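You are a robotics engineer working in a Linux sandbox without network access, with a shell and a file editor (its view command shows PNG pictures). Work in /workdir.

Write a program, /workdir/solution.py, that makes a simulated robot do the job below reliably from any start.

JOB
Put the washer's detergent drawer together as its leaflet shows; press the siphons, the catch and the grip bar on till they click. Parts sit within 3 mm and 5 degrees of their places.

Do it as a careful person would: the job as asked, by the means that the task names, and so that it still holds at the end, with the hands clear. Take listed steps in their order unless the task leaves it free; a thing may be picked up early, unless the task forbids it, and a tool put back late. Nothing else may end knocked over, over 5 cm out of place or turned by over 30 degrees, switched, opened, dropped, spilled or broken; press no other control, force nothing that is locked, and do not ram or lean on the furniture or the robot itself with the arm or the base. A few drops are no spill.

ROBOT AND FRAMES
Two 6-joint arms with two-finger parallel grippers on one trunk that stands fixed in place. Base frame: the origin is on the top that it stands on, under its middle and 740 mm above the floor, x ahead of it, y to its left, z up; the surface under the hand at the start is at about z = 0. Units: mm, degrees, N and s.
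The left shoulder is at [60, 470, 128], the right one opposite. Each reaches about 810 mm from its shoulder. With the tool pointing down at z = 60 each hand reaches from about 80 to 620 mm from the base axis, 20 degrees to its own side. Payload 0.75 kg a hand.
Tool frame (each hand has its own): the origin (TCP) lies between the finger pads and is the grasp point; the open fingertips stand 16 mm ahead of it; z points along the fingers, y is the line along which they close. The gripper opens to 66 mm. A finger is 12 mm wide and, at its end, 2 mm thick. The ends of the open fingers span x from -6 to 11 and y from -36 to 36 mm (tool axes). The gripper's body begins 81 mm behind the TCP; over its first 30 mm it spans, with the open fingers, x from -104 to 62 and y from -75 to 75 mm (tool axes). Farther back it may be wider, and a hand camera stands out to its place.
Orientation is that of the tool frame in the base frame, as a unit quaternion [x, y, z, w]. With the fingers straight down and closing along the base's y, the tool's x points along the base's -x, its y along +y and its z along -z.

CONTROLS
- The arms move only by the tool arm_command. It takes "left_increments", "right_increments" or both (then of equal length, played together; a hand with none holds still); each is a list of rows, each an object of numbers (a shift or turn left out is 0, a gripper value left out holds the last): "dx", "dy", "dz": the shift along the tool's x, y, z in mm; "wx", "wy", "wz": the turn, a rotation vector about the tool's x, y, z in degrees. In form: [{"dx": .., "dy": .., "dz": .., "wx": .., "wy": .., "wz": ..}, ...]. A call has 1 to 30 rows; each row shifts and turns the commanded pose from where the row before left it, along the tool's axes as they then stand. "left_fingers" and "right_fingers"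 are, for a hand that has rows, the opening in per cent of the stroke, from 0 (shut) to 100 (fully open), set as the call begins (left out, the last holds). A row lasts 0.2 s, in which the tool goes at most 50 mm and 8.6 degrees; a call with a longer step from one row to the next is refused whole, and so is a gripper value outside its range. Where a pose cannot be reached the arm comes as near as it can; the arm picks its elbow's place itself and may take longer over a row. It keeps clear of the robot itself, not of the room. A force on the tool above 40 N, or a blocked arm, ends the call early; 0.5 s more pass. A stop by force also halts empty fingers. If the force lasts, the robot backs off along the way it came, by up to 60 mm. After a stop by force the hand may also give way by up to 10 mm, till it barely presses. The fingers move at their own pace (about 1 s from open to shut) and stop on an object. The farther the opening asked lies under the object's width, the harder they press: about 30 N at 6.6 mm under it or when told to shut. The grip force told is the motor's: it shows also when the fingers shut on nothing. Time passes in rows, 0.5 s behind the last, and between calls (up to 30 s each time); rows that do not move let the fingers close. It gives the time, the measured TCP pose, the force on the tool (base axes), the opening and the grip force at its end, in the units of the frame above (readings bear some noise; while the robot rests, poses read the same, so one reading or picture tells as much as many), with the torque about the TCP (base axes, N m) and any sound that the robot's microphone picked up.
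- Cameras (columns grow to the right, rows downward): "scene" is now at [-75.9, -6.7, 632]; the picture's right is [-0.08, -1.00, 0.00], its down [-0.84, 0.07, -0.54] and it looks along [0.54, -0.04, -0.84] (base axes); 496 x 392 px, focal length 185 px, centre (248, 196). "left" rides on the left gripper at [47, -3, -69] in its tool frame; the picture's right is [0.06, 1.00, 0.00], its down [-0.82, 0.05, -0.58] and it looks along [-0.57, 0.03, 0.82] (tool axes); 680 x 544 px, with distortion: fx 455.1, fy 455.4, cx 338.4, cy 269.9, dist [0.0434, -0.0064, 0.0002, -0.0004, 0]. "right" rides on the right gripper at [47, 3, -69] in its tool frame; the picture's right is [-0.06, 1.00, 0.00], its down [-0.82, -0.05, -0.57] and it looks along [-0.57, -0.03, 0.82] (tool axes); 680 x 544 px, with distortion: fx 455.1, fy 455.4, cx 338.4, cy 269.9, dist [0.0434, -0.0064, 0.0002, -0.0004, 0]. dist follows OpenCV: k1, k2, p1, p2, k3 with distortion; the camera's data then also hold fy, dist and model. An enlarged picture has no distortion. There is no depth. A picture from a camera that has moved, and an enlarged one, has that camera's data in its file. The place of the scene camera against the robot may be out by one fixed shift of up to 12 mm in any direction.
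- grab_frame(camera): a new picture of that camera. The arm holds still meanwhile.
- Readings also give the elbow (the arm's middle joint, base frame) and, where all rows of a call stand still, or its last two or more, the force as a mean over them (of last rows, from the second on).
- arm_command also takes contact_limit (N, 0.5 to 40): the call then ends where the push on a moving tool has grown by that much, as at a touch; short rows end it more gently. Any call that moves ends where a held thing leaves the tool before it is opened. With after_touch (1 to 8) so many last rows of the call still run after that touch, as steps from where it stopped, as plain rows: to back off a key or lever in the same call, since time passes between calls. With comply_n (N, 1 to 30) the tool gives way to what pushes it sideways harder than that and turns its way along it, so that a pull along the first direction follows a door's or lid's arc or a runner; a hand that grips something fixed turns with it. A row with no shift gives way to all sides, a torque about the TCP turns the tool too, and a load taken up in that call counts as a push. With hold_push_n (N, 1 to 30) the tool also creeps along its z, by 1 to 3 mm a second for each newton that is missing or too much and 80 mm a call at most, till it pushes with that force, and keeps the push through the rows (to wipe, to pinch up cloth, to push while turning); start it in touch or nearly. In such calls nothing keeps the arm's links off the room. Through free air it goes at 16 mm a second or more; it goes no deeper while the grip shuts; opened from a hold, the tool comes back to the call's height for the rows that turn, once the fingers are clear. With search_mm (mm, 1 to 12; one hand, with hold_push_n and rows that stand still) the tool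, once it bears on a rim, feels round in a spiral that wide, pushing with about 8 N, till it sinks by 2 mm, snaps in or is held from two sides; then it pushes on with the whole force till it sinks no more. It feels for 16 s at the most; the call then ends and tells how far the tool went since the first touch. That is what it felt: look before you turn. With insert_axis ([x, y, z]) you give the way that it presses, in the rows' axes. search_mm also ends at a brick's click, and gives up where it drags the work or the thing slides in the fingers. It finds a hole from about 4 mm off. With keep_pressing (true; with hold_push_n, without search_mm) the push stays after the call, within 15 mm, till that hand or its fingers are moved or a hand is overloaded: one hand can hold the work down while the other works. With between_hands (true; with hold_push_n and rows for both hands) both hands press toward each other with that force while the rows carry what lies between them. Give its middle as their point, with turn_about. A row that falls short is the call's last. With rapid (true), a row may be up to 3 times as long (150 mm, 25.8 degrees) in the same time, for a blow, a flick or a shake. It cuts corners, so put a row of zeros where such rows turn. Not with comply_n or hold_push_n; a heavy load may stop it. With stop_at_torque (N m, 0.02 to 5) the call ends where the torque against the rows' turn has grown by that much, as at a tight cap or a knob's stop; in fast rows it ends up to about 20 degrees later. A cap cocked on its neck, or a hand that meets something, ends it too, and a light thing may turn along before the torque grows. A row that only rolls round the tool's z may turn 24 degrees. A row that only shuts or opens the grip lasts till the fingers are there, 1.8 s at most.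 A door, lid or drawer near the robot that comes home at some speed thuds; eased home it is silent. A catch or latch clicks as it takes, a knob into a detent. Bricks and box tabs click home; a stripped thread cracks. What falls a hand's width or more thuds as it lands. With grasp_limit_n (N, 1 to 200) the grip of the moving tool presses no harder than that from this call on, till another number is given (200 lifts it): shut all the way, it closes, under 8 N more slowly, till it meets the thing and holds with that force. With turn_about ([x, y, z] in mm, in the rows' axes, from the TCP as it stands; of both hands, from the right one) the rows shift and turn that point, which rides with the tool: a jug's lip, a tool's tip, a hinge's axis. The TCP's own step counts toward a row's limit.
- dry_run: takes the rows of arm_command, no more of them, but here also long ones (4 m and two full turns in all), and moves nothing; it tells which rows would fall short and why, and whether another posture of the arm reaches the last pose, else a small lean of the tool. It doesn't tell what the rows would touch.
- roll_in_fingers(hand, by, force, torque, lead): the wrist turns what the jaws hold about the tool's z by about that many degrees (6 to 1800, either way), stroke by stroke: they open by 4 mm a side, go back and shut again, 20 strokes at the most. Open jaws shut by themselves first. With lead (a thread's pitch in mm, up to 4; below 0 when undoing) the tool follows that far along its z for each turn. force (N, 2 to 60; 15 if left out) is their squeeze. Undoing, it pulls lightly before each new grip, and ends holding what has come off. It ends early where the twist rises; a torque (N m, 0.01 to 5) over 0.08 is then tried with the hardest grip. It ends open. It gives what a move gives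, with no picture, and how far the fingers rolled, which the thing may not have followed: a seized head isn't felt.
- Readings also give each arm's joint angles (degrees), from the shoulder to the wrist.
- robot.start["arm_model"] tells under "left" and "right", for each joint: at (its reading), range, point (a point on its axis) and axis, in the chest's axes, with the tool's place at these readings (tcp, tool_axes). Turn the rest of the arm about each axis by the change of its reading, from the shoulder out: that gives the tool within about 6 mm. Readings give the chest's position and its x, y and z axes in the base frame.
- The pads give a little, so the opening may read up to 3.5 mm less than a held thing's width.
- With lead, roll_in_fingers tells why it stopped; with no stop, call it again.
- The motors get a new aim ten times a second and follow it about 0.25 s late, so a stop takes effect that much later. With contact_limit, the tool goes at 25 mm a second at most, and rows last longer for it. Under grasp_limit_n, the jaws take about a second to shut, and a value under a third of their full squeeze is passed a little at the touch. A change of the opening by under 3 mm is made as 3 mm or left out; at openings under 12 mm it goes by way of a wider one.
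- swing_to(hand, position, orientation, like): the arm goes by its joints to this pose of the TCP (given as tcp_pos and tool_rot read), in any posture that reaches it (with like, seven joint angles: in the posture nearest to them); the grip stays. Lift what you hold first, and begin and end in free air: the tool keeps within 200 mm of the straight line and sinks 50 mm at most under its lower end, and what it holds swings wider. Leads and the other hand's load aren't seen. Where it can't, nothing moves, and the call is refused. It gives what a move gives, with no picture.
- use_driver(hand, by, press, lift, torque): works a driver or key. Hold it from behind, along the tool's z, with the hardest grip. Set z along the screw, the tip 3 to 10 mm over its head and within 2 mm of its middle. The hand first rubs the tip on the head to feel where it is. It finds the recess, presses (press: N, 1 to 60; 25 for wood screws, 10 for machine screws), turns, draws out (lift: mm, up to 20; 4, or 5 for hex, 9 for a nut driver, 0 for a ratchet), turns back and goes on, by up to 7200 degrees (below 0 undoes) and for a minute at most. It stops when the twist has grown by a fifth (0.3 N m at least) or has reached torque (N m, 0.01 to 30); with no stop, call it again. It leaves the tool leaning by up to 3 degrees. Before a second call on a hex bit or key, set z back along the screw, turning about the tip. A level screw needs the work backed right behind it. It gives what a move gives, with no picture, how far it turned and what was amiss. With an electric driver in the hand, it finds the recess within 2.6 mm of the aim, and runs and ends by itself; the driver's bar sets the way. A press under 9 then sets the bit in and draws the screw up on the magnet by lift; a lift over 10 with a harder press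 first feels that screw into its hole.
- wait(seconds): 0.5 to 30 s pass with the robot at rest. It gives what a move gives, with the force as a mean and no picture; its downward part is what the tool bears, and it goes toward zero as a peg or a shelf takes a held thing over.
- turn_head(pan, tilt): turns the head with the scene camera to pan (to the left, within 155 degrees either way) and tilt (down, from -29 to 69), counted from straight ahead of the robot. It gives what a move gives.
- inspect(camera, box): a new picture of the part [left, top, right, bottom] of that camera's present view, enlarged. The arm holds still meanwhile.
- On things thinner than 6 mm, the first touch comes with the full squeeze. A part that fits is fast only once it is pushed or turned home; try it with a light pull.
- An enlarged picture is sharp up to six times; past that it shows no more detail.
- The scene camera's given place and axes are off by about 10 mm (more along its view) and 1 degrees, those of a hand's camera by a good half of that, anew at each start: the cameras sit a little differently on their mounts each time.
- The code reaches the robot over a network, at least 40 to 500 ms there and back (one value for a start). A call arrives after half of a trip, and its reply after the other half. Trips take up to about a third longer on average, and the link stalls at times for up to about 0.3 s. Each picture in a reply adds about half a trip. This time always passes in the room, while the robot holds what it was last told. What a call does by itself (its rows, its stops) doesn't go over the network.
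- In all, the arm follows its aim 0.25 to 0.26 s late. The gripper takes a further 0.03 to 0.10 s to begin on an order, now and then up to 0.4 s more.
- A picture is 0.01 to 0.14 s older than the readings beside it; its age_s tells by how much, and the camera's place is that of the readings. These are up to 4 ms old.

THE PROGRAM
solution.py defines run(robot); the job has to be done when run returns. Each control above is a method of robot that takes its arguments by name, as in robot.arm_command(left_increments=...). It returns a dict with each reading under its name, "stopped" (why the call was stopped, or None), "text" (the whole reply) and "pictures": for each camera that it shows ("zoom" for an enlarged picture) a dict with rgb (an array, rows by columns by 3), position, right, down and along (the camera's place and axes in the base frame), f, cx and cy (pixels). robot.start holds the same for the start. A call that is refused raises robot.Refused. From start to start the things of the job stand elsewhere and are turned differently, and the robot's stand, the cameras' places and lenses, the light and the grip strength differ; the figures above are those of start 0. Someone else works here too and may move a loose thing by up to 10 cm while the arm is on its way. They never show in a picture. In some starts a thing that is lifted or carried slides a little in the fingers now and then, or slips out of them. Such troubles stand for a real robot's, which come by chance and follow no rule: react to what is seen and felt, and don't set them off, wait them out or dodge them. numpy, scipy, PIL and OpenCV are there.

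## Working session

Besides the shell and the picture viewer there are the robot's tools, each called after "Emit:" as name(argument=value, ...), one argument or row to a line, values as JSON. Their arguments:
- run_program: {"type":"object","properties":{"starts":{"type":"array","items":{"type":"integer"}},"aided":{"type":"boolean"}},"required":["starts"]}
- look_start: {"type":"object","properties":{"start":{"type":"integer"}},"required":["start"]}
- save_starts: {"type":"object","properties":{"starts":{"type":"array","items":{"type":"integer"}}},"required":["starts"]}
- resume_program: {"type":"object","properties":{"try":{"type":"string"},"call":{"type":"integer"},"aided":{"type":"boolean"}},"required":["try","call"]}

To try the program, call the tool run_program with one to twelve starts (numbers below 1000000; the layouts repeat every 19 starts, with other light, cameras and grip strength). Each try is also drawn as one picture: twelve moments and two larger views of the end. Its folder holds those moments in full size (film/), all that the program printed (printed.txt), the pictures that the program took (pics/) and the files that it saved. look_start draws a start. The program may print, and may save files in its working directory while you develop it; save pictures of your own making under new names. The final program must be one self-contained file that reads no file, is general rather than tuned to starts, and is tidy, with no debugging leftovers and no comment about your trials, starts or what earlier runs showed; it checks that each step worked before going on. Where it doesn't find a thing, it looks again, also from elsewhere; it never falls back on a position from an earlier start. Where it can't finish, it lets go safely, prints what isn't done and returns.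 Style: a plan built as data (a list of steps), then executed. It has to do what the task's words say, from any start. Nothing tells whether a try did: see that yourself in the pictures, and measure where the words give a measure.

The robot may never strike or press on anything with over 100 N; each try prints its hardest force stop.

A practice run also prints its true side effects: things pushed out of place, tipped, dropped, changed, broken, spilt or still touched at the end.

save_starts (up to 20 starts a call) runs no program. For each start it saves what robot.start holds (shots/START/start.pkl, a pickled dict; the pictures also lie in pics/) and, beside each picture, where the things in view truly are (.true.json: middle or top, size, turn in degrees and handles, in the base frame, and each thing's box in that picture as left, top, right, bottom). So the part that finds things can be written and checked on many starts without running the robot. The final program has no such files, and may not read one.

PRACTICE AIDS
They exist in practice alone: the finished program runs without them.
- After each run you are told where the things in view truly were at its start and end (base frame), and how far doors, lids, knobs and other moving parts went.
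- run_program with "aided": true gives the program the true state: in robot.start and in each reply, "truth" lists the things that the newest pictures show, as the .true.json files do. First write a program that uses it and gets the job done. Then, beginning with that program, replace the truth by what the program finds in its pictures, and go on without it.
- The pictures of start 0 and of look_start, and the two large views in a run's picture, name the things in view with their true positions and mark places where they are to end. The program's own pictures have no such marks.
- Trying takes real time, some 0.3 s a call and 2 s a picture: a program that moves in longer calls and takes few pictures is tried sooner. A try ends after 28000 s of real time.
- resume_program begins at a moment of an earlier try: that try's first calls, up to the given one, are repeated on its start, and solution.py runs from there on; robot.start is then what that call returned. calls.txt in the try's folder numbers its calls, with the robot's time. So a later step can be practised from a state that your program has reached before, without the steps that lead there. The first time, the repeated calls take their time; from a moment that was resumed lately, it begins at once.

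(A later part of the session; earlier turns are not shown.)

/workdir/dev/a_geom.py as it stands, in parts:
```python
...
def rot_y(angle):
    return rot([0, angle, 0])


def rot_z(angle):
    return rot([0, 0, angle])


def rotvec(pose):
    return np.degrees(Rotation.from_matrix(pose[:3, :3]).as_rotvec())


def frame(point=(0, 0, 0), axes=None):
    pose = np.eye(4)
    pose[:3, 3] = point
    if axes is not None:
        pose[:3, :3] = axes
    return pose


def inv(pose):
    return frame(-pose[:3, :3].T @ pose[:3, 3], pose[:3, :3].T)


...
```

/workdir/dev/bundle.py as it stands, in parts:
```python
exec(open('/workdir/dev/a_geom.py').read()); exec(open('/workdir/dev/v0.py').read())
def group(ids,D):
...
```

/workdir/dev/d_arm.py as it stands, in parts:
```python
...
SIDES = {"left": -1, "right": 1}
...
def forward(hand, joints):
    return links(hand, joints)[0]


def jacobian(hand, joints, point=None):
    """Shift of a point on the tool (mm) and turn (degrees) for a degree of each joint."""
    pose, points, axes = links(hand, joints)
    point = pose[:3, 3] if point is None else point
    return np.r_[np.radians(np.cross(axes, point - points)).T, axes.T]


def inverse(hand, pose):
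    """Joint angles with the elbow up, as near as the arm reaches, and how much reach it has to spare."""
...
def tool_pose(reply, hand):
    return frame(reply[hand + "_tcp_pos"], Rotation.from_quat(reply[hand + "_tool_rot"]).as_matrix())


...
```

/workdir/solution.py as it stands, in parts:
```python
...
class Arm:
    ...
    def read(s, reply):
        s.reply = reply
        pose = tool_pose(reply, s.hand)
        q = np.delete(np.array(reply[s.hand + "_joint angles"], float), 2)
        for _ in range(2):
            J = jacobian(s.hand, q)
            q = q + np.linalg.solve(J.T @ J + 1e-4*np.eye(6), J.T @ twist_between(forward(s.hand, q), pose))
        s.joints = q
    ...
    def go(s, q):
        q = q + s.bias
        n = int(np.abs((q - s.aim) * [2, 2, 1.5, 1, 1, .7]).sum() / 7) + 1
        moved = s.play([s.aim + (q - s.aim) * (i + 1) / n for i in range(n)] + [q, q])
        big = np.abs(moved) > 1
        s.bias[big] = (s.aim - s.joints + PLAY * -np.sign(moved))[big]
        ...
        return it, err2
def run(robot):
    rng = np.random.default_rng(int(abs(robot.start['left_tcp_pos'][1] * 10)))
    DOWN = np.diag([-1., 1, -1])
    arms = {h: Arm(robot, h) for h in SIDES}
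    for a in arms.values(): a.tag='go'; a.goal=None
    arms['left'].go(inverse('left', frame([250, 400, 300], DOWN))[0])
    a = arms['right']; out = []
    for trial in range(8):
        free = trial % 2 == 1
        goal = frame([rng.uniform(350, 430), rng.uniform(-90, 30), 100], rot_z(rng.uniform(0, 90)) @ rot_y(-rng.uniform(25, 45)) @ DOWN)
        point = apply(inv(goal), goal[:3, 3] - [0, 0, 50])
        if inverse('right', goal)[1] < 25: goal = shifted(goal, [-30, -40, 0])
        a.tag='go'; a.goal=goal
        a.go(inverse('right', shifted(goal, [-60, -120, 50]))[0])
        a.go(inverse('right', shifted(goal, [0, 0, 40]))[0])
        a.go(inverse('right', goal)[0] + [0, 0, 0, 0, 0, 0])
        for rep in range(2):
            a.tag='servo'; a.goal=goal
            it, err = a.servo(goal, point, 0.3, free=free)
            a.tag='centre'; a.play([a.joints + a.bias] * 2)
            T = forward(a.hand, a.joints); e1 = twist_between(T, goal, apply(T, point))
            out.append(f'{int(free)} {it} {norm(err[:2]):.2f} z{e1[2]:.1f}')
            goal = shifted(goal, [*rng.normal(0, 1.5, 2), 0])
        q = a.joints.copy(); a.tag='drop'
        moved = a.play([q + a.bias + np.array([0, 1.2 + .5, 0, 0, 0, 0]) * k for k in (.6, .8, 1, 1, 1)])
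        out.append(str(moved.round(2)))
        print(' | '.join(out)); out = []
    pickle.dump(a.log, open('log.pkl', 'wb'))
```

Emit:
run_program(
  starts=[0,1,2],
)

```text
start 0: the program ran to its end; ended at 392 s after 214 calls; force stops 0; side effects: none; picture: runs/014_start0/film.png
truly, at the start (base frame, mm): long divider middle [251.0, 0.0, 33.0], turned -90.0 degrees; short divider middle [259.0, 310.0, 40.0], turned -90.0 degrees; liquid flap middle [319.0, 310.0, 40.0], turned -90.0 degrees; softener cup middle [343.0, -392.0, 39.0], turned -58.0 degrees; bleach cup middle [400.0, -258.0, 39.0], turned -94.0 degrees; front panel middle [449.0, 239.0, 46.0], turned -90.0 degrees; softener siphon middle [427.0, -345.0, 22.0], turned -104.0 degrees; bleach siphon middle [529.0, -379.0, 22.0], turned 24.0 degrees; release catch middle [233.0, -298.0, 18.0], turned 58.0 degrees; grip bar middle [419.0, 287.0, 17.0], turned -104.0 degrees; drawer body middle [389.0, 3.0, 37.0], turned -90.0 degrees; detergent drawer board middle [379.0, 10.0, 12.0], turned -90.0 degrees; detergent drawer leaflet middle [649.0, 10.0, 133.0], turned -90.0 degrees
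truly, at the end (base frame, mm): long divider middle [251.0, 0.0, 33.0], turned -90.0 degrees; short divider middle [259.0, 310.0, 40.0], turned -90.0 degrees; liquid flap middle [319.0, 310.0, 40.0], turned -90.0 degrees; softener cup middle [343.0, -392.0, 39.0], turned -58.0 degrees; bleach cup middle [400.0, -258.0, 39.0], turned -94.0 degrees; front panel middle [449.0, 239.0, 46.0], turned -90.0 degrees; softener siphon middle [427.0, -345.0, 22.0], turned -104.0 degrees; bleach siphon middle [529.0, -379.0, 22.0], turned 24.0 degrees; release catch middle [233.0, -298.0, 18.0], turned 58.0 degrees; grip bar middle [419.0, 287.0, 17.0], turned -104.0 degrees; drawer body middle [389.0, 3.0, 37.0], turned -90.0 degrees; detergent drawer board middle [379.0, 10.0, 12.0], turned -90.0 degrees; detergent drawer leaflet middle [649.0, 10.0, 133.0], turned -90.0 degrees
0 9 1.65 z-1.1 | 0 9 3.50 z1.1 | [ 0.07  0.62 -0.05 -0.04 -0.23  0.81]
1 9 2.42 z-0.8 | 1 9 3.11 z0.1 | [-0.01  0.49  0.11 -0.34 -0.39  0.71]
0 9 3.10 z-3.4 | 0 9 3.73 z-2.5 | [-0.04  0.48  0.05  0.17 -0.24  0.46]
1 9 1.80 z-1.6 | 1 9 3.47 z-1.8 | [ 0.01  0.95 -0.08 -0.15 -0.18 -0.05]
0 9 1.19 z-0.7 | 0 9 2.92 z0.3 | [-0.01  0.68  0.02 -0.43 -0.12  0.24]
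1 9 2.45 z-2.3 | 1 9 1.84 z-2.6 | [-0.01  0.49  0.05 -0.18  0.06 -0.  ]
0 9 2.09 z-0.3 | 0 9 3.06 z-0.3 | [-0.02  1.29  0.05  0.04 -0.36  0.62]
1 9 1.66 z-0.5 | 1 9 0.17 z-2.6 | [ 0.06  0.63  0.06  0.02 -0.11 -0.02]

start 1: the program ran to its end; ended at 379 s after 205 calls; force stops 0; side effects: none; picture: runs/014_start1/film.png
truly, at the start (base frame, mm): long divider middle [251.0, 0.0, 33.0], turned -90.0 degrees; short divider middle [259.0, 310.0, 40.0], turned -90.0 degrees; liquid flap middle [319.0, 310.0, 40.0], turned -90.0 degrees; softener cup middle [555.0, -363.0, 38.0], turned -173.0 degrees; bleach cup middle [384.0, -230.0, 39.0], turned -90.0 degrees; front panel middle [411.0, 398.0, 46.0], turned 93.0 degrees; softener siphon middle [437.0, -467.0, 13.0], turned 87.0 degrees; bleach siphon middle [461.0, -405.0, 16.0], turned -38.0 degrees; release catch middle [323.0, -272.0, 18.0], turned 178.0 degrees; grip bar middle [555.0, 291.0, 15.0], turned -104.0 degrees; drawer body middle [389.0, 4.0, 37.0], turned -90.0 degrees; detergent drawer board middle [379.0, 10.0, 12.0], turned -90.0 degrees; detergent drawer leaflet middle [649.0, 10.0, 133.0], turned -90.0 degrees
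truly, at the end (base frame, mm): long divider middle [251.0, 0.0, 33.0], turned -90.0 degrees; short divider middle [259.0, 310.0, 40.0], turned -90.0 degrees; liquid flap middle [319.0, 310.0, 40.0], turned -90.0 degrees; softener cup middle [555.0, -363.0, 38.0], turned -173.0 degrees; bleach cup middle [384.0, -230.0, 39.0], turned -90.0 degrees; front panel middle [411.0, 398.0, 46.0], turned 93.0 degrees; softener siphon middle [437.0, -467.0, 13.0], turned 87.0 degrees; bleach siphon middle [461.0, -405.0, 16.0], turned -38.0 degrees; release catch middle [323.0, -272.0, 18.0], turned 178.0 degrees; grip bar middle [555.0, 291.0, 15.0], turned -104.0 degrees; drawer body middle [389.0, 1.0, 37.0], turned -90.0 degrees; detergent drawer board middle [379.0, 10.0, 12.0], turned -90.0 degrees; detergent drawer leaflet middle [649.0, 10.0, 133.0], turned -90.0 degrees
0 9 3.07 z-0.8 | 0 9 4.86 z4.0 | [ 0.01  0.58  0.29  0.42 -0.43  0.03]
1 9 0.79 z-1.0 | 1 9 3.29 z-2.6 | [-0.    0.43  0.05  0.06  0.04 -0.45]
0 9 3.40 z-0.0 | 0 9 3.43 z-1.3 | [-0.02  0.94 -0.12 -0.5   0.13  0.07]
1 9 0.48 z-1.9 | 1 9 1.59 z-2.0 | [-0.    0.63 -0.05  0.08 -0.16 -0.15]
0 9 4.15 z-3.1 | 0 9 2.44 z-0.9 | [-0.01  1.26  0.03  0.24 -0.    0.24]
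1 9 2.67 z-1.0 | 1 9 3.12 z-2.3 | [-0.03  0.39  0.12  0.32  0.27  0.21]
0 9 3.06 z-1.8 | 0 9 2.31 z-1.5 | [ 0.04  1.28 -0.11  0.43 -0.18  0.12]
1 9 2.39 z1.4 | 1 2 0.27 z-0.5 | [ 0.01  0.65 -0.05  0.43 -0.17 -0.24]

start 2: the program ran to its end; ended at 339 s after 211 calls; force stops 0; side effects: none; picture: runs/014_start2/film.png
truly, at the start (base frame, mm): long divider middle [251.0, 0.0, 33.0], turned -90.0 degrees; short divider middle [259.0, 310.0, 40.0], turned -90.0 degrees; liquid flap middle [319.0, 310.0, 40.0], turned -90.0 degrees; softener cup middle [357.0, -397.0, 39.0], turned 151.0 degrees; bleach cup middle [384.0, -230.0, 39.0], turned -90.0 degrees; front panel middle [432.0, 262.0, 46.0], turned -72.0 degrees; softener siphon middle [479.0, -253.0, 22.0], turned -71.0 degrees; bleach siphon middle [505.0, -376.0, 22.0], turned -70.0 degrees; release catch middle [175.0, -49.0, 9.0], turned -143.0 degrees; grip bar middle [494.0, 388.0, 17.0], turned 158.0 degrees; drawer body middle [389.0, 3.0, 37.0], turned -90.0 degrees; detergent drawer board middle [379.0, 10.0, 12.0], turned -90.0 degrees; detergent drawer leaflet middle [649.0, 10.0, 133.0], turned -90.0 degrees
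truly, at the end (base frame, mm): long divider middle [251.0, 0.0, 33.0], turned -90.0 degrees; short divider middle [259.0, 310.0, 40.0], turned -90.0 degrees; liquid flap middle [319.0, 310.0, 40.0], turned -90.0 degrees; softener cup middle [357.0, -397.0, 39.0], turned 151.0 degrees; bleach cup middle [384.0, -230.0, 39.0], turned -90.0 degrees; front panel middle [432.0, 262.0, 46.0], turned -72.0 degrees; softener siphon middle [479.0, -253.0, 22.0], turned -71.0 degrees; bleach siphon middle [505.0, -376.0, 22.0], turned -70.0 degrees; release catch middle [175.0, -49.0, 9.0], turned -143.0 degrees; grip bar middle [494.0, 388.0, 17.0], turned 158.0 degrees; drawer body middle [389.0, 3.0, 37.0], turned -90.0 degrees; detergent drawer board middle [379.0, 10.0, 12.0], turned -90.0 degrees; detergent drawer leaflet middle [649.0, 10.0, 133.0], turned -90.0 degrees
0 9 3.89 z-4.4 | 0 9 1.44 z-2.1 | [-0.06  0.84  0.11  0.28 -0.11 -0.53]
1 9 0.52 z0.1 | 1 9 0.80 z-0.6 | [-0.05  0.21  0.07 -0.11 -0.5   0.27]
0 8 0.27 z-0.2 | 0 9 2.28 z0.1 | [-0.08  0.73 -0.05  0.08  0.08 -0.22]
1 9 2.26 z-4.8 | 1 9 2.21 z0.5 | [-0.04  0.76 -0.18 -0.02  0.36 -0.19]
0 9 4.75 z4.8 | 0 9 3.42 z-0.1 | [-0.    0.41  0.03  0.33 -0.32  0.04]
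1 9 1.91 z0.4 | 1 9 1.40 z0.8 | [-0.13  0.84 -0.03  0.2   0.17 -0.34]
0 9 1.71 z-0.9 | 0 9 3.09 z1.5 | [-0.03  1.33  0.01  0.7  -0.23 -0.03]
1 9 1.19 z-0.8 | 1 9 2.77 z0.3 | [-0.06  0.39  0.25  0.15 -0.27 -0.2 ]
```

```bash
cd /workdir; cat > /tmp/a.py <<'E'
exec(open('/workdir/dev/off.py').read())
import io
for s in (0,):
    L=pickle.load(open(f'/workdir/runs/014_start{s}/log.pkl','rb'))
    prev=None
    for t,aim,q,b,f,tag,goal in L[:56]:
        if prev is not None: print(f'{t:5.1f}',tag[:2],'u',aim-prev[1],'dq',q-prev[1],'rest',aim-q,np.array(f))
        prev=(aim,q)
E
python3 /tmp/a.py
```

```text
 21.8 go u [  4.29  22.96 -28.1   -2.09   4.2    5.21] dq [  4.25  22.47 -27.58  -2.3    4.13   5.09] rest [ 0.04  0.49 -0.52  0.2   0.07  0.12] [-5.6 -8.8 -3.2]
 23.6 go u [-0.07  2.31  3.58 -0.14 -6.91  0.51] dq [-0.02  2.    2.78 -0.14 -5.99  0.27] rest [-0.06  0.32  0.8   0.   -0.93  0.23] [1.8 1.8 4.2]
 25.1 se u [ 0.09  1.26  1.76 -0.39 -1.59  0.62] dq [-0.    0.74  1.43 -0.28 -1.26  0.12] rest [ 0.09  0.52  0.33 -0.11 -0.33  0.5 ] [1.  1.  4.4]
 26.5 se u [-0.08 -0.71 -0.67 -0.13  0.44  0.73] dq [ 0.07 -0.05 -0.13 -0.57  0.49  1.02] rest [-0.15 -0.66 -0.54  0.44 -0.04 -0.29] [-2.7 -3.5 -4.1]
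 28.0 se u [ 0.09 -0.57 -0.27  1.14 -0.84 -1.49] dq [-0.01 -0.03 -0.11  0.84  0.   -1.42] rest [ 0.09 -0.54 -0.16  0.3  -0.84 -0.07] [-2.2 -3.4 -1.2]
 29.4 se u [-0.31 -0.46  0.3  -0.25 -1.09  1.17] dq [-0.22  0.02 -0.02 -0.11 -0.72  0.84] rest [-0.09 -0.48  0.32 -0.14 -0.37  0.33] [1.6 2.2 1.9]
 30.9 se u [ 0.36 -0.48  0.55 -0.38  0.82 -0.66] dq [ 0.25 -0.04  0.08 -0.3   1.14 -0.54] rest [ 0.11 -0.44  0.47 -0.09 -0.32 -0.12] [2.4 2.6 0.2]
 32.3 se u [-0.27 -0.36 -0.07  0.01 -1.77  1.01] dq [-0.15  0.02  0.06 -0.17 -1.64  0.89] rest [-0.12 -0.37 -0.13  0.18 -0.13  0.11] [0.5 1.1 0.4]
 33.8 se u [ 0.3   1.02 -0.89  0.29  2.05 -1.1 ] dq [ 0.19  0.59 -0.38  0.28  2.03 -1.26] rest [ 0.11  0.43 -0.51  0.01  0.02  0.16] [-7.1 -9.  -1.7]
 35.3 se u [-0.26 -2.17 -0.52 -0.46 -1.4   1.8 ] dq [-0.03 -0.36 -0.27 -0.66 -0.92  2.04] rest [-0.22 -1.81 -0.25  0.2  -0.48 -0.23] [ 0.2  0.2 -5.4]
 36.7 se u [-0.24 -0.01  0.73  1.36  0.59 -2.22] dq [-0.06  0.09 -0.15  1.04  1.01 -1.9 ] rest [-0.18 -0.1   0.88  0.32 -0.42 -0.32] [1.8 2.6 2.2]
 38.2 se u [-0.25 -0.63  1.05 -0.83 -1.66  0.82] dq [-0.12  0.01  0.23 -0.77 -0.75  0.7 ] rest [-0.13 -0.63  0.82 -0.06 -0.91  0.12] [2.9 5.7 2.1]
 39.4 ce u [ 0.02 -0.7   0.37  0.34 -0.51 -0.28] dq [ 0.02 -0.05  0.13 -0.12 -0.17  0.1 ] rest [ 0.   -0.65  0.25  0.46 -0.34 -0.38] [3.7 4.4 1.2]
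 40.8 se u [ 0.47 -0.61  0.71  0.84 -0.56  0.26] dq [0.34 0.06 0.2  0.6  0.07 0.14] rest [ 0.13 -0.67  0.51  0.24 -0.62  0.11] [4.6 5.  2.2]
 42.2 se u [-0.26 -0.69 -0.28 -0.93 -1.09 -0.76] dq [-0.04 -0.09 -0.36 -0.89 -0.12 -0.61] rest [-0.21 -0.59  0.08 -0.04 -0.97 -0.15] [-1.5 -1.7 -1.2]
 43.6 se u [0.05 0.81 0.3  1.14 0.17 1.01] dq [0.15 0.26 0.11 0.85 0.42 1.26] rest [-0.1   0.55  0.19  0.29 -0.26 -0.25] [-2.  -3.2  1. ]
 45.0 se u [-0.41 -0.67 -0.1  -0.96 -1.21 -1.64] dq [-0.22 -0.01 -0.01 -1.28 -0.53 -1.41] rest [-0.2  -0.66 -0.09  0.32 -0.67 -0.23] [ 1.6  1.3 -1. ]
 46.5 se u [ 0.22 -0.67  0.06  1.81  0.43  1.42] dq [ 0.08  0.02 -0.12  1.66  0.68  0.93] rest [ 0.14 -0.69  0.18  0.15 -0.25  0.48] [ 2.8  1.9 -1.2]
 48.0 se u [-0.25 -0.74  0.01 -1.27 -1.25 -0.66] dq [-0.18 -0.04  0.06 -0.9  -0.29 -0.83] rest [-0.07 -0.7  -0.05 -0.36 -0.96  0.16] [-2.7 -2.6 -1.5]
 49.4 se u [ 0.37 -0.71  0.11  0.59 -0.67  1.51] dq [ 0.33  0.06 -0.15 -0.04 -0.23  1.63] rest [ 0.04 -0.77  0.26  0.63 -0.43 -0.13] [2.4 4.3 0. ]
 50.8 se u [-0.37 -0.76  0.77 -0.21  0.25 -1.63] dq [-0.31 -0.08  0.34 -0.04  0.25 -1.51] rest [-0.06 -0.67  0.43 -0.16 -0.   -0.13] [3.  5.5 0.5]
 52.2 se u [ 0.37 -0.71 -0.32  0.81 -0.99  1.15] dq [ 0.28  0.01  0.02  0.45 -0.92  1.34] rest [ 0.09 -0.72 -0.35  0.35 -0.06 -0.19] [ 1.7  1.8 -1.1]
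 53.7 se u [-0.35 -0.82 -0.37 -0.81  1.37 -1.66] dq [-0.31 -0.04 -0.05 -0.63  1.55 -1.92] rest [-0.04 -0.78 -0.31 -0.17 -0.19  0.26] [-1.1 -1.  -4.5]
 54.9 ce u [ 0.11 -0.77  0.1   0.23 -0.59  0.66] dq [ 0.22 -0.04  0.04 -0.4  -0.19  1.11] rest [-0.11 -0.74  0.07  0.63 -0.39 -0.44] [ 3.6  4.5 -0.5]
 56.7 dr u [ 0.11  0.93  0.1   0.23 -0.59  0.66] dq [ 0.07  0.62 -0.05 -0.04 -0.23  0.81] rest [ 0.04  0.3   0.15  0.26 -0.36 -0.14] [-2.9 -5.3 -0.7]
 61.3 go u [  6.42 -18.63  14.79 -15.66   4.82  34.11] dq [  6.32 -17.36  14.47 -15.56   4.7   34.08] rest [ 0.1  -1.27  0.33 -0.11  0.13  0.03] [ 5.2  8.6 -0.7]
 66.1 go u [  0.67  24.66 -34.28   2.31   9.24  -4.41] dq [  0.55  24.68 -34.61   2.27   9.77  -4.41] rest [ 0.12 -0.03  0.33  0.04 -0.53  0.  ] [ -6.4 -11.9  -2.7]
 68.1 go u [ 0.12  0.84  5.76 -2.43 -7.32  3.73] dq [ 0.08  0.68  4.96 -2.33 -6.57  3.63] rest [ 0.04  0.16  0.81 -0.09 -0.75  0.1 ] [0.4 2.4 4.2]
 69.5 se u [ 0.18  1.32  0.89  0.97  0.22 -0.99] dq [ 0.09  1.07  0.35  0.73  0.47 -1.03] rest [ 0.1   0.25  0.54  0.24 -0.25  0.04] [0.6 0.3 3.6]
 71.0 se u [-0.06 -1.09 -0.68 -1.02 -1.35  1.56] dq [-0.13 -0.07 -0.4  -0.6  -0.99  0.93] rest [ 0.07 -1.01 -0.28 -0.42 -0.36  0.63] [-1.3 -1.  -1.4]
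 72.4 se u [ 0.29  0.49  0.7   0.51  1.14 -0.37] dq [0.11 0.09 0.35 0.07 0.96 0.04] rest [ 0.18  0.4   0.35  0.44  0.18 -0.41] [1.4 1.8 2.7]
 73.8 se u [ 0.13 -0.8  -0.82  0.34 -0.88 -0.65] dq [ 0.    0.   -0.13  0.02 -0.74 -0.55] rest [ 0.13 -0.8  -0.69  0.32 -0.15 -0.11] [-2.6 -4.6 -2.3]
 75.3 se u [ 0.14  0.69 -0.75  0.26  1.13  1.  ] dq [ 0.01  0.06 -0.05  0.21  1.21  0.83] rest [ 0.13  0.63 -0.7   0.05 -0.08  0.17] [ -6.  -11.   -1.6]
 76.7 se u [ 0.07 -0.57 -0.75 -0.61 -1.62 -1.15] dq [ 0.06  0.04 -0.38 -0.81 -0.94 -0.58] rest [ 0.01 -0.61 -0.37  0.2  -0.67 -0.57] [-2.7 -6.7 -2.6]
 78.1 se u [-0.2   0.54  0.82  1.65  0.34  0.08] dq [-0.01  0.19  0.43  1.25  0.31  0.11] rest [-0.19  0.35  0.39  0.4   0.03 -0.03] [1.3 2.5 3. ]
 79.5 se u [-0.23 -0.57 -0.65 -1.   -0.86 -0.42] dq [-0.03 -0.01 -0.7  -1.08 -0.14 -0.13] rest [-0.2  -0.56  0.05  0.09 -0.72 -0.29] [-4.6 -7.2 -1.1]
 81.0 se u [-0.12 -0.55  1.51  1.37 -0.1   0.22] dq [0.03 0.03 0.59 1.08 0.24 0.21] rest [-0.15 -0.58  0.93  0.29 -0.34  0.  ] [3.8 5.2 1.9]
 82.4 se u [-0.25 -0.59  0.25 -1.11 -1.03 -0.75] dq [-0.03  0.05 -0.16 -1.2  -0.48 -0.63] rest [-0.23 -0.64  0.4   0.1  -0.55 -0.12] [-1.2 -0.6  0.9]
 83.6 ce u [-0.07 -0.59  0.54  0.5  -0.15  0.28] dq [ 0.07 -0.05  0.03  0.07  0.32  0.34] rest [-0.14 -0.54  0.51  0.42 -0.47 -0.06] [-2.3 -6.7 -0.9]
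 85.0 se u [-0.54 -0.59  1.4   1.5  -0.79  0.04] dq [-0.34  0.06  0.2   1.5  -0.21 -0.11] rest [-0.2  -0.64  1.19 -0.01 -0.59  0.15] [1.1 3.1 2.1]
 86.5 se u [ 0.07 -0.59  1.29 -1.7  -0.31  0.53] dq [ 0.04 -0.01  0.29 -1.78  0.13  0.46] rest [ 0.03 -0.58  1.    0.07 -0.44  0.07] [3.2 4.6 1.8]
 87.9 se u [-0.19 -0.59  0.01  1.75 -0.81 -0.7 ] dq [ 0.06 -0.06  0.02  1.1  -0.26 -0.21] rest [-0.24 -0.52 -0.01  0.65 -0.55 -0.49] [-4.1 -6.9 -2. ]
 89.3 se u [-0.33 -1.78 -0.11 -0.37  0.35 -0.59] dq [-0.17  0.01 -0.2  -0.69  0.54 -0.32] rest [-0.15 -1.78  0.08  0.32 -0.18 -0.26] [ 3.1  7.3 -0.4]
 90.8 se u [ 0.24 -0.69  1.07  1.59 -1.42  0.67] dq [ 0.13 -0.01  0.19  0.99 -0.76  0.77] rest [ 0.11 -0.67  0.88  0.59 -0.66 -0.1 ] [3.1 6.1 2.7]
 92.2 se u [-0.23 -1.82 -0.13 -0.74  0.47 -1.54] dq [-0.03 -0.01 -0.53 -0.82  1.04 -1.36] rest [-0.2  -1.81  0.4   0.08 -0.57 -0.18] [-2.5 -3.4 -3.4]
 93.6 se u [-0.09 -0.78  1.72  1.17 -2.09  1.33] dq [ 0.01  0.04  0.88  0.7  -1.13  1.5 ] rest [-0.11 -0.82  0.84  0.47 -0.96 -0.17] [3.2 5.9 1.1]
 95.0 se u [-0.16 -2.09 -0.51 -0.74  0.26 -1.74] dq [ 0.01 -0.06 -0.55 -0.62  0.65 -1.49] rest [-0.17 -2.03  0.04 -0.12 -0.39 -0.25] [-1.  -1.9 -5.4]
 96.4 se u [-0.24 -0.87  1.03  0.9  -1.42  1.26] dq [-0.01 -0.04  0.34  0.87 -0.76  1.09] rest [-0.24 -0.83  0.69  0.03 -0.66  0.17] [2.8 6.5 1.4]
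 97.9 se u [-0.21 -1.59 -0.46 -1.42  0.67 -1.  ] dq [-0.09 -0.02 -0.23 -1.1   0.77 -1.2 ] rest [-0.12 -1.56 -0.22 -0.32 -0.1   0.2 ] [-1.9 -3.2 -3.5]
 99.2 ce u [-0.05 -0.96  0.23  0.08 -0.5   0.6 ] dq [-0.01  0.02 -0.14 -0.18  0.08  0.77] rest [-0.04 -0.97  0.37  0.26 -0.58 -0.17] [2.3 2.  0. ]
101.0 dr u [-0.05  0.74  0.23  0.08 -0.5   0.6 ] dq [-0.01  0.49  0.11 -0.34 -0.39  0.71] rest [-0.04  0.25  0.13  0.42 -0.12 -0.11] [-1.8 -3.7  1.5]
109.6 go u [-13.6  -35.87  39.44  21.74 -15.23 -43.64] dq [-13.55 -34.81  39.25  21.79 -14.98 -43.58] rest [-0.05 -1.06  0.2  -0.04 -0.26 -0.06] [5.7 7.7 1.2]
114.5 go u [  4.91  23.9  -29.6   -4.5    6.08   6.66] dq [  4.73  23.65 -29.39  -4.19   6.18   6.4 ] rest [ 0.18  0.25 -0.21 -0.31 -0.1   0.26] [-4.7 -8.4 -1.5]
116.3 go u [ 0.11  1.81  4.34 -0.63 -7.41  0.85] dq [ 0.15  1.5   4.07 -0.58 -7.34  0.8 ] rest [-0.04  0.31  0.27 -0.06 -0.07  0.05] [2.6 1.9 4.5]
117.7 se u [-0.19  1.49  0.39 -0.47  1.07  0.46] dq [ 0.01  1.22  0.16 -1.04  1.13  0.76] rest [-0.2   0.27  0.24  0.58 -0.05 -0.3 ] [-1.5 -2.2  1. ]
```

```bash
cd /workdir; cat > /tmp/a.py <<'E'
exec(open('/workdir/dev/off.py').read())
L=pickle.load(open('/workdir/runs/013_start0/log.pkl','rb'))
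for tag,t,c,m,j,f,mo,mf in L[5:36]:
    qm=inverse('right',m)[0]; J=jacobian('right',qm)
    tau=np.degrees(J[:3]).T@np.array(mf if mf is not None else f)/1000+J[3:].T@np.array(mo)
    print(t,np.array(j),tau,np.array(mo),mf)
E
python3 /tmp/a.py; head -c 1500 runs/013_start0/calls.txt; cat > /tmp/b.py <<'E'
exec(open('/workdir/dev/off.py').read())
for s in (0,1,2):
    L=pickle.load(open(f'/workdir/runs/014_start{s}/log.pkl','rb'))
    R=np.array([l[1]-l[2] for l in L])[1:]; Q=np.array([l[2] for l in L]); dq=np.diff(Q,axis=0); tag=np.array([l[5] for l in L])[1:]
    for j in range(6):
        up=dq[:,j]>.12; dn=dq[:,j]<-.12
        res=np.where(up,R[:,j]-R[up,j].mean(),R[:,j]-R[dn,j].mean())[up|dn]
        print(s,j,'up %.2f dn %.2f sd %.2f lag1 %.2f n %d'%(R[up,j].mean(),R[dn,j].mean(),res.std(),np.corrcoef(res[1:],res[:-1])[0,1],len(res)))
    print(Q[:,4].mean())
E
python3 /tmp/b.py
```

```text
34.6 [52.9 24.8  0.  84.7 -0.2 40.8  0.1] [ 0.   -0.49  0.08  0.    0.2   0.02] [-0.03  0.   -0.03] [-1.0, -1.22, 0.99]
36.2 [52.9 24.8  0.  84.7 -0.2 40.8  0.1] [ 0.03 -0.32  0.21  0.01  0.24  0.02] [-0.03  0.   -0.03] [-1.08, -1.26, 0.69]
37.8 [52.9 24.8  0.  84.7 -0.2 40.8  0.1] [-0.05 -0.41  0.14 -0.07  0.21 -0.03] [-0.04 -0.04  0.  ] [-0.91, -1.36, 0.82]
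39.4 [52.9 24.8  0.  84.7 -0.2 40.8  0.1] [ 0.11 -0.46  0.04  0.01  0.18  0.01] [-0.06  0.   -0.03] [-0.99, -0.89, 0.96]
41.0 [52.9 24.8  0.  84.7 -0.2 40.8  0.1] [ 0.   -0.34  0.17 -0.    0.21 -0.  ] [-0.01  0.    0.  ] [-0.94, -1.23, 0.7]
42.7 [52.9 24.9  0.  84.7 -0.2 40.8  0.1] [ 0.08 -0.41  0.13  0.    0.2  -0.02] [-0.01 -0.01  0.01] [-1.06, -1.18, 0.8]
44.3 [52.9 24.9  0.  84.7 -0.2 40.8  0.1] [ 0.14  0.47  2.06  0.02  1.17 -0.01] [ 0.08 -0.07  0.01] [-4.38, -5.39, -0.69]
45.9 [52.9 24.9  0.  84.6 -0.2 40.8  0.1] [0.13 0.2  1.83 0.02 1.18 0.01] [-0.05  0.01 -0.02] [-4.17, -5.06, 0.03]
47.6 [52.9 24.9  0.  84.6 -0.2 40.8  0.1] [ 0.11  0.2   1.89 -0.02  1.18 -0.03] [-0.02 -0.05  0.  ] [-4.3, -5.36, -0.06]
49.2 [52.9 24.9  0.  84.5 -0.2 40.8  0.1] [ 0.09 -0.01  1.57  0.03  1.04  0.02] [-0.01  0.   -0.03] [-3.88, -4.78, 0.32]
50.8 [52.9 25.   0.  84.5 -0.2 40.8  0.1] [-0.08  0.1   1.47  0.03  0.94  0.05] [ 0.01  0.02 -0.04] [-3.24, -4.39, 0.08]
52.4 [52.9 25.   0.  84.5 -0.2 40.8  0.1] [ 0.02 -0.08  1.22 -0.02  0.82 -0.03] [ 0.01 -0.02  0.03] [-3.01, -4.01, 0.34]
54.1 [52.9 25.   0.  84.4 -0.2 40.8  0.1] [ 0.08 -0.1   1.12  0.06  0.74  0.04] [ 0.06  0.   -0.02] [-2.98, -3.65, 0.31]
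55.7 [52.9 25.   0.  84.4 -0.2 40.8  0.1] [ 0.08 -0.62 -0.03  0.03  0.21  0.02] [-0.08  0.05 -0.03] [-1.01, -1.01, 1.34]
57.4 [52.9 25.   0.  84.4 -0.2 40.8  0. ] [ 0.15 -0.04  1.63  0.01  1.03 -0.  ] [ 0.05 -0.09 -0.02] [-4.22, -5.07, 0.21]
59.0 [52.9 25.1  0.  84.4 -0.2 40.8  0. ] [-0.05 -0.11  1.67  0.01  1.08  0.02] [ 0.08 -0.04 -0.01] [-4.12, -5.57, 0.36]
60.6 [52.9 25.1  0.  84.3 -0.2 40.8  0. ] [0.07 0.17 1.62 0.04 1.   0.01] [0.05 0.   0.01] [-3.65, -4.66, -0.1]
62.2 [52.9 25.1  0.  84.3 -0.2 40.8  0. ] [ 0.07 -0.96 -0.64  0.   -0.07 -0.02] [-0.12  0.09  0.02] [0.02, 0.16, 1.96]
63.9 [52.9 25.1  0.  84.3 -0.2 40.8  0. ] [-0.02 -1.02 -0.67  0.   -0.06  0.01] [-0.14  0.1  -0.02] [0.08, 0.12, 2.11]
65.5 [52.9 25.1  0.  84.4 -0.2 40.8  0. ] [-0.07 -0.77 -0.52 -0.03 -0.07 -0.01] [-0.09  0.05  0.  ] [0.18, 0.02, 1.54]
67.1 [52.9 25.2  0.  84.4 -0.2 40.8  0. ] [-0.07 -0.9  -0.48 -0.02 -0.    0.01] [-0.1   0.05 -0.02] [-0.17, -0.36, 1.82]
68.8 [52.9 25.2  0.  84.4 -0.2 40.8  0. ] [-0.21 -0.52  0.22 -0.05  0.19 -0.01] [ 0.13 -0.1   0.01] [-1.18, -2.19, 0.75]
70.4 [52.9 25.2  0.  84.3 -0.2 40.8  0. ] [-0.07 -0.35  0.84  0.04  0.68  0.05] [-0.01  0.06 -0.03] [-2.45, -3.36, 0.91]
72.0 [52.9 25.2  0.  84.3 -0.2 40.8  0. ] [-0.31 -0.35  0.53 -0.07  0.47  0.  ] [-0.03  0.03  0.  ] [-1.35, -2.69, 0.84]
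73.6 [52.9 25.2  0.  84.3 -0.2 40.8  0. ] [0.1  0.48 2.26 0.06 1.26 0.05] [ 0.13 -0.09 -0.05] [-4.9, -6.03, -0.75]
75.2 [52.9 25.3  0.  84.2 -0.2 40.8  0. ] [0.01 0.41 1.94 0.04 1.08 0.04] [ 0.13 -0.08 -0.04] [-4.12, -5.28, -0.67]
76.8 [52.9 25.3  0.  84.2 -0.2 40.8  0. ] [0.1  0.29 1.71 0.03 0.96 0.03] [ 0.11 -0.1  -0.04] [-3.89, -4.73, -0.47]
78.5 [52.9 25.3  0.  84.2 -0.2 40.8  0. ] [ 0.1  -0.02  1.3   0.04  0.79  0.01] [ 0.11 -0.06  0.  ] [-3.36, -4.14, 0.08]
80.1 [52.9 25.3  0.  84.1 -0.2 40.8  0. ] [ 0.21  0.21  1.37  0.04  0.79 -0.02] [ 0.09 -0.06  0.03] [-3.26, -3.76, -0.32]
81.7 [52.9 25.3  0.  84.1 -0.2 40.8  0. ] [-0.06 -0.27  0.21 -0.03  0.16 -0.  ] [ 0.06 -0.07 -0.01] [-0.94, -1.38, 0.4]
83.3 [52.9 25.6  0.  83.6 -0.2 41.1  0. ] [ 0.01  0.81  3.5  -0.01  1.98 -0.01] [ 0.16 -0.13  0.01] [-7.2, -9.5, -1.23]
1 2.9 s arm_command
2 5.5 s arm_command
3 26.4 s wait
4 28.0 s arm_command
5 29.6 s arm_command
6 31.3 s arm_command
7 32.9 s arm_command
8 34.6 s arm_command
9 36.2 s arm_command
10 37.8 s arm_command
11 39.4 s arm_command
12 41.0 s arm_command
13 42.7 s arm_command
14 44.3 s arm_command
15 45.9 s arm_command
16 47.6 s arm_command
17 49.2 s arm_command
18 50.8 s arm_command
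19 52.4 s arm_command
20 54.1 s arm_command
21 55.7 s arm_command
22 57.4 s arm_command
23 59.0 s arm_command
24 60.6 s arm_command
25 62.2 s arm_command
26 63.9 s arm_command
27 65.5 s arm_command
28 67.1 s arm_command
29 68.8 s arm_command
30 70.4 s arm_command
31 72.0 s arm_command
32 73.6 s arm_command
33 75.2 s arm_command
34 76.8 s arm_command
35 78.5 s arm_command
36 80.1 s arm_command
37 81.7 s arm_command
38 83.3 s arm_command
39 84.9 s arm_command
40 86.5 s arm_command
41 88.2 s arm_command
42 89.8 s arm_command
43 91.4 s arm_command
44 93.0 s arm_command
45 94.7 s arm_command
46 96.3 s arm_command
47 98.0 s arm_command
0 0 up 0.04 dn -0.18 sd 0.13 lag1 0.44 n 95
0 1 up 0.14 dn -1.44 sd 0.33 lag1 0.01 n 52
0 2 up 0.71 dn 0.06 sd 0.33 lag1 0.40 n 132
0 3 up 0.41 dn 0.12 sd 0.36 lag1 0.39 n 188
0 4 up -0.19 dn -0.50 sd 0.25 lag1 0.18 n 178
0 5 up -0.01 dn -0.24 sd 0.43 lag1 0.46 n 193
43.97338340048271
1 0 up 0.09 dn -0.18 sd 0.10 lag1 0.35 n 75
1 1 up 0.24 dn -1.45 sd 0.22 lag1 0.11 n 50
1 2 up 0.56 dn -0.05 sd 0.31 lag1 0.19 n 102
1 3 up 0.38 dn 0.19 sd 0.27 lag1 0.33 n 180
1 4 up -0.19 dn -0.46 sd 0.27 lag1 0.26 n 176
1 5 up 0.05 dn -0.25 sd 0.34 lag1 0.42 n 177
47.723584348306865
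2 0 up 0.12 dn -0.11 sd 0.08 lag1 0.32 n 77
2 1 up 0.73 dn -0.98 sd 0.19 lag1 0.13 n 52
2 2 up -0.01 dn -0.62 sd 0.23 lag1 0.15 n 137
2 3 up 0.24 dn 0.02 sd 0.32 lag1 0.13 n 180
2 4 up 0.05 dn -0.35 sd 0.26 lag1 0.08 n 176
2 5 up 0.04 dn -0.15 sd 0.36 lag1 0.23 n 184
38.580209028742004
```

```bash
cd /workdir; cat > /tmp/b.py <<'E'
exec(open('/workdir/dev/off.py').read())
from scipy.optimize import least_squares
for s in (0,1,2):
    L=pickle.load(open(f'/workdir/runs/014_start{s}/log.pkl','rb'))
    A=np.array([l[1] for l in L]); Q=np.array([l[2] for l in L]); tag=[l[5] for l in L]; F=np.array([l[4] for l in L]); T=np.array([l[0] for l in L])
    seg=np.cumsum([t=='go' for t in tag]); use=np.array([t!='go' for t in tag]); ids=np.unique(seg[use])
    res=np.zeros((len(L),6))
    for j in range(6):
        def f(p):
            b=p[3:][np.searchsorted(ids,seg[use])]
            u=(A[:,j]-np.roll(Q[:,j],1))[use]-b
            d=abs(p[0]); ex=np.sign(u)*np.maximum(abs(u)-d,0)
            return (Q[:,j]-np.roll(Q[:,j],1))[use]-(p[1]*ex+p[2]*np.clip(u,-d,d))
        r=least_squares(f,np.r_[[.1,.8,.35,.1,.15,.1][j],1,.1,np.full(len(ids),(A-Q)[:,j].mean())])
        res[use,j]=r.fun; print(s,j,r.x[:3],'sd %.2f'%r.fun.std(),r.x[3:])
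    print(np.corrcoef(res[use].T))
    C=np.array([jacobian('right',q)@r for q,r in zip(Q[use],res[use])]); 
    loc=np.array([np.r_[rot_z(-q[0])@c[:3],rot_z(-q[0])@c[3:]] for q,c in zip(Q[use],C)]); print('cart',loc.std(0))
    print('lag',[round(np.corrcoef(res[use,j][1:],res[use,j][:-1])[0,1],2) for j in range(6)])
E
python3 /tmp/b.py
```

```text
0 0 [0.22 1.08 0.34] sd 0.07 [-0.01 -0.04 -0.02  0.   -0.   -0.07 -0.03 -0.23]
0 1 [1.28 1.22 0.04] sd 0.06 [-0.68 -0.79 -0.75 -1.12 -1.07 -0.86 -0.98 -1.01]
0 2 [0.31 0.66 0.19] sd 0.19 [0.09 0.27 0.16 0.33 0.5  0.62 0.59 0.53]
0 3 [-0.31  1.02  0.45] sd 0.23 [0.15 0.18 0.21 0.05 0.16 0.58 0.07 0.83]
0 4 [0.44 0.94 0.6 ] sd 0.21 [-0.38 -0.39 -0.27 -0.37 -0.37 -0.43 -0.45 -0.29]
0 5 [0.09 0.97 0.  ] sd 0.28 [-0.05 -0.09 -0.06  0.14  0.1  -0.54  0.13 -0.82]
[[ 1.    0.08 -0.01 -0.58  0.04  0.57]
 [ 0.08  1.   -0.36 -0.03  0.21  0.  ]
 [-0.01 -0.36  1.   -0.04 -0.67  0.07]
 [-0.58 -0.03 -0.04  1.    0.06 -0.84]
 [ 0.04  0.21 -0.67  0.06  1.   -0.08]
 [ 0.57  0.    0.07 -0.84 -0.08  1.  ]]
cart [0.63 0.47 0.99 0.13 0.16 0.15]
lag [np.float64(0.03), np.float64(-0.14), np.float64(0.08), np.float64(-0.16), np.float64(0.0), np.float64(-0.2)]
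1 0 [0.06 0.49 0.14] sd 0.07 [-0.05 -0.07 -0.07 -0.06 -0.09 -0.03 -0.09 -0.06]
1 1 [1.04 0.88 0.01] sd 0.06 [-0.99 -0.78 -0.79 -1.02 -0.81 -0.88 -1.11 -0.97]
1 2 [0.53 0.97 0.2 ] sd 0.15 [0.1  0.16 0.33 0.45 0.12 0.34 0.37 0.4 ]
1 3 [-1.05  1.01  0.87] sd 0.21 [0.34 0.37 0.51 0.21 0.54 0.05 0.13 0.15]
1 4 [ 0.11  0.91 -0.25] sd 0.20 [-0.34 -0.06 -0.25 -0.49 -0.3  -0.43 -0.39 -0.43]
1 5 [ 0.03  0.95 -2.95] sd 0.25 [-0.22 -0.32 -0.31  0.01 -0.36  0.25  0.11 -0.01]
[[ 1.    0.02  0.08 -0.44  0.07  0.56]
 [ 0.02  1.   -0.4   0.04  0.23 -0.05]
 [ 0.08 -0.4   1.   -0.14 -0.52  0.12]
 [-0.44  0.04 -0.14  1.    0.1  -0.77]
 [ 0.07  0.23 -0.52  0.1   1.   -0.09]
 [ 0.56 -0.05  0.12 -0.77 -0.09  1.  ]]
cart [0.65 0.58 0.79 0.14 0.18 0.15]
lag [np.float64(0.12), np.float64(-0.21), np.float64(0.04), np.float64(-0.03), np.float64(-0.09), np.float64(0.03)]
2 0 [0.18 0.95 0.2 ] sd 0.05 [ 0.05 -0.06  0.   -0.04 -0.06 -0.04  0.08 -0.03]
2 1 [1.13 1.07 0.04] sd 0.06 [-0.37 -0.44 -0.21 -0.32 -0.41 -0.19 -0.2  -0.09]
2 2 [0.36 0.93 0.24] sd 0.14 [-0.11 -0.26 -0.39 -0.43 -0.44 -0.34 -0.33 -0.24]
2 3 [ 0.13  0.94 -0.2 ] sd 0.27 [-0.02  0.09  0.08  0.22  0.19  0.46  0.    0.19]
2 4 [0.63 1.07 0.56] sd 0.19 [-0.15 -0.21  0.    0.03 -0.06 -0.2  -0.26 -0.37]
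2 5 [0.23 0.93 0.42] sd 0.30 [ 0.05 -0.15  0.04 -0.09 -0.17 -0.25  0.2  -0.1 ]
[[ 1.    0.1  -0.1  -0.42  0.04  0.5 ]
 [ 0.1   1.   -0.32 -0.08  0.27  0.06]
 [-0.1  -0.32  1.    0.13 -0.6  -0.15]
 [-0.42 -0.08  0.13  1.   -0.02 -0.83]
 [ 0.04  0.27 -0.6  -0.02  1.    0.04]
 [ 0.5   0.06 -0.15 -0.83  0.04  1.  ]]
cart [0.56 0.52 0.81 0.14 0.17 0.15]
lag [np.float64(-0.03), np.float64(-0.05), np.float64(0.09), np.float64(-0.08), np.float64(-0.04), np.float64(-0.06)]
```

```bash
cd /workdir; cat > /tmp/b.py <<'E'
exec(open('/workdir/dev/off.py').read())
L=pickle.load(open('/workdir/dev/loc9.pkl','rb'))
for s in (0,1,2,3):
  for hand in SIDES:
    a=[];b=[];c=[]
    for h,f,C,T,sc,M,r,cov in L[s]:
        if h!=hand: continue
        q=np.delete(np.array(r[h+'_joint angles']),2); P=tool_pose(r,h); F=forward(h,q)
        t=lambda D:np.r_[D[:3,3],rotvec(D)]
        a.append(t(inv(F)@P)); b.append(t(inv(P)@C@inv(M))); c.append(t(inv(F)@C@inv(M)))
    print(s,hand,'pose-fk',np.std(a,0),'cam-pose',np.std(b,0),'cam-fk',np.std(c,0), np.mean(a,0))
print(open(L[0][0][1][:-4]+'.json').read()); print(L[0][0][6]['text']); print([r[6][r[0]+'_joint angles'][2] for r in L[0]])
E
python3 /tmp/b.py
```

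```text
0 left pose-fk [0.33 0.36 0.25 0.04 0.07 0.06] cam-pose [0.49 0.17 0.1  0.05 0.07 0.05] cam-fk [0.52 0.35 0.25 0.05 0.04 0.03] [ 0.16  0.07 -0.39 -0.02 -0.07 -0.05]
0 right pose-fk [0.21 0.33 0.38 0.07 0.06 0.04] cam-pose [0.67 0.3  0.11 0.06 0.06 0.04] cam-fk [0.61 0.47 0.44 0.05 0.06 0.02] [ 0.32 -0.06 -0.33 -0.02 -0.06  0.03]
1 left pose-fk [0.22 0.38 0.3  0.06 0.07 0.04] cam-pose [0.33 0.21 0.11 0.03 0.04 0.05] cam-fk [0.36 0.34 0.36 0.04 0.04 0.02] [ 0.06 -0.01 -0.37 -0.02 -0.07 -0.01]
1 right pose-fk [0.26 0.29 0.4  0.05 0.04 0.04] cam-pose [0.48 0.33 0.22 0.02 0.05 0.04] cam-fk [0.39 0.36 0.41 0.05 0.05 0.02] [ 0.25 -0.12 -0.43 -0.01 -0.07  0.08]
2 left pose-fk [0.31 0.3  0.3  0.06 0.04 0.05] cam-pose [0.38 0.24 0.14 0.07 0.06 0.04] cam-fk [0.56 0.29 0.25 0.1  0.07 0.04] [ 0.14 -0.03 -0.53 -0.   -0.07 -0.05]
2 right pose-fk [0.25 0.4  0.35 0.06 0.06 0.05] cam-pose [0.54 0.29 0.24 0.06 0.08 0.04] cam-fk [0.59 0.33 0.38 0.08 0.06 0.02] [ 0.22 -0.09 -0.48  0.03 -0.06  0.07]
3 left pose-fk [0.27 0.39 0.27 0.06 0.09 0.05] cam-pose [0.47 0.34 0.15 0.03 0.06 0.04] cam-fk [0.39 0.61 0.3  0.05 0.05 0.03] [ 0.28  0.04 -0.44 -0.01 -0.02 -0.06]
3 right pose-fk [0.24 0.39 0.24 0.06 0.05 0.06] cam-pose [0.75 0.45 0.12 0.06 0.04 0.03] cam-fk [0.61 0.41 0.23 0.04 0.03 0.04] [ 0.16  0.04 -0.33 -0.02 -0.04  0.07]
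{"position": [216.7, 170.3, 347.0], "right": [0.7047, 0.7095, 0.0048], "down": [0.5862, -0.5859, 0.5596], "along": [0.3998, -0.3915, -0.8288], "f": 463.0, "cx": 338.1, "cy": 270.6, "age_s": 0.138}Traceback (most recent call last):
  File "/tmp/b.py", line 12, in <module>
    print(open(L[0][0][1][:-4]+'.json').read()); print(L[0][0][6]['text']); print([r[6][r[0]+'_joint angles'][2] for r in L[0]])
                                                       ~~~~~~~~~~^^^^^^^^
KeyError: 'text'
```

```bash
cd /workdir; python3 - <<'E'
t=open('dev/t_servo.txt').read()
t=t[:t.index('def run(robot)')]+'''
def run(robot):
    DOWN = np.diag([-1., 1, -1])
    arms = {h: Arm(robot, h) for h in SIDES}
    for a in arms.values(): a.tag='go'; a.goal=None
    arms['left'].go(inverse('left', frame([250, 400, 300], DOWN))[0])
    a = arms['right']; log=[]
    a.go(inverse('right', frame([380,-40,100], rot_z(53) @ rot_y(-30) @ DOWN))[0])
    for tag,rows in [('A',[dict(wz=.1)]*16),('B',[dict(wz=2),dict(wz=-2)]*6),('C',[dict(dy=5),dict(dy=-5)]*6),('D',[dict(wx=.1)]*16),('E',[dict(dy=.3)]*16),('F',[dict(dx=8),dict(dx=-8)]*6)]:
        for row in rows:
            r=robot.arm_command(right_increments=[row,{},{}]); r.pop('pictures',None); log.append((tag,row,r))
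    pickle.dump(log, open('log.pkl', 'wb'))
'''
open('solution.py','w').write(open('dev/a_geom.py').read()+open('dev/d_arm.py').read()+t)
E
```

```text
(no output)
```

Emit:
run_program(
  starts=[0],
)

```text
start 0: the program ran to its end; ended at 137 s after 87 calls; force stops 0; side effects: none; picture: runs/015_start0/film.png
truly, at the start (base frame, mm): long divider middle [251.0, 0.0, 33.0], turned -90.0 degrees; short divider middle [259.0, 310.0, 40.0], turned -90.0 degrees; liquid flap middle [319.0, 310.0, 40.0], turned -90.0 degrees; softener cup middle [343.0, -392.0, 39.0], turned -58.0 degrees; bleach cup middle [400.0, -258.0, 39.0], turned -94.0 degrees; front panel middle [449.0, 239.0, 46.0], turned -90.0 degrees; softener siphon middle [427.0, -345.0, 22.0], turned -104.0 degrees; bleach siphon middle [529.0, -379.0, 22.0], turned 24.0 degrees; release catch middle [233.0, -298.0, 18.0], turned 58.0 degrees; grip bar middle [419.0, 287.0, 17.0], turned -104.0 degrees; drawer body middle [389.0, 3.0, 37.0], turned -90.0 degrees; detergent drawer board middle [379.0, 10.0, 12.0], turned -90.0 degrees; detergent drawer leaflet middle [649.0, 10.0, 133.0], turned -90.0 degrees
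truly, at the end (base frame, mm): long divider middle [251.0, 0.0, 33.0], turned -90.0 degrees; short divider middle [259.0, 310.0, 40.0], turned -90.0 degrees; liquid flap middle [319.0, 310.0, 40.0], turned -90.0 degrees; softener cup middle [343.0, -392.0, 39.0], turned -58.0 degrees; bleach cup middle [400.0, -258.0, 39.0], turned -94.0 degrees; front panel middle [449.0, 239.0, 46.0], turned -90.0 degrees; softener siphon middle [427.0, -345.0, 22.0], turned -104.0 degrees; release catch middle [233.0, -298.0, 18.0], turned 58.0 degrees; grip bar middle [419.0, 287.0, 17.0], turned -104.0 degrees; drawer body middle [389.0, 3.0, 37.0], turned -90.0 degrees; detergent drawer board middle [379.0, 10.0, 12.0], turned -90.0 degrees; detergent drawer leaflet middle [649.0, 10.0, 133.0], turned -90.0 degrees
```

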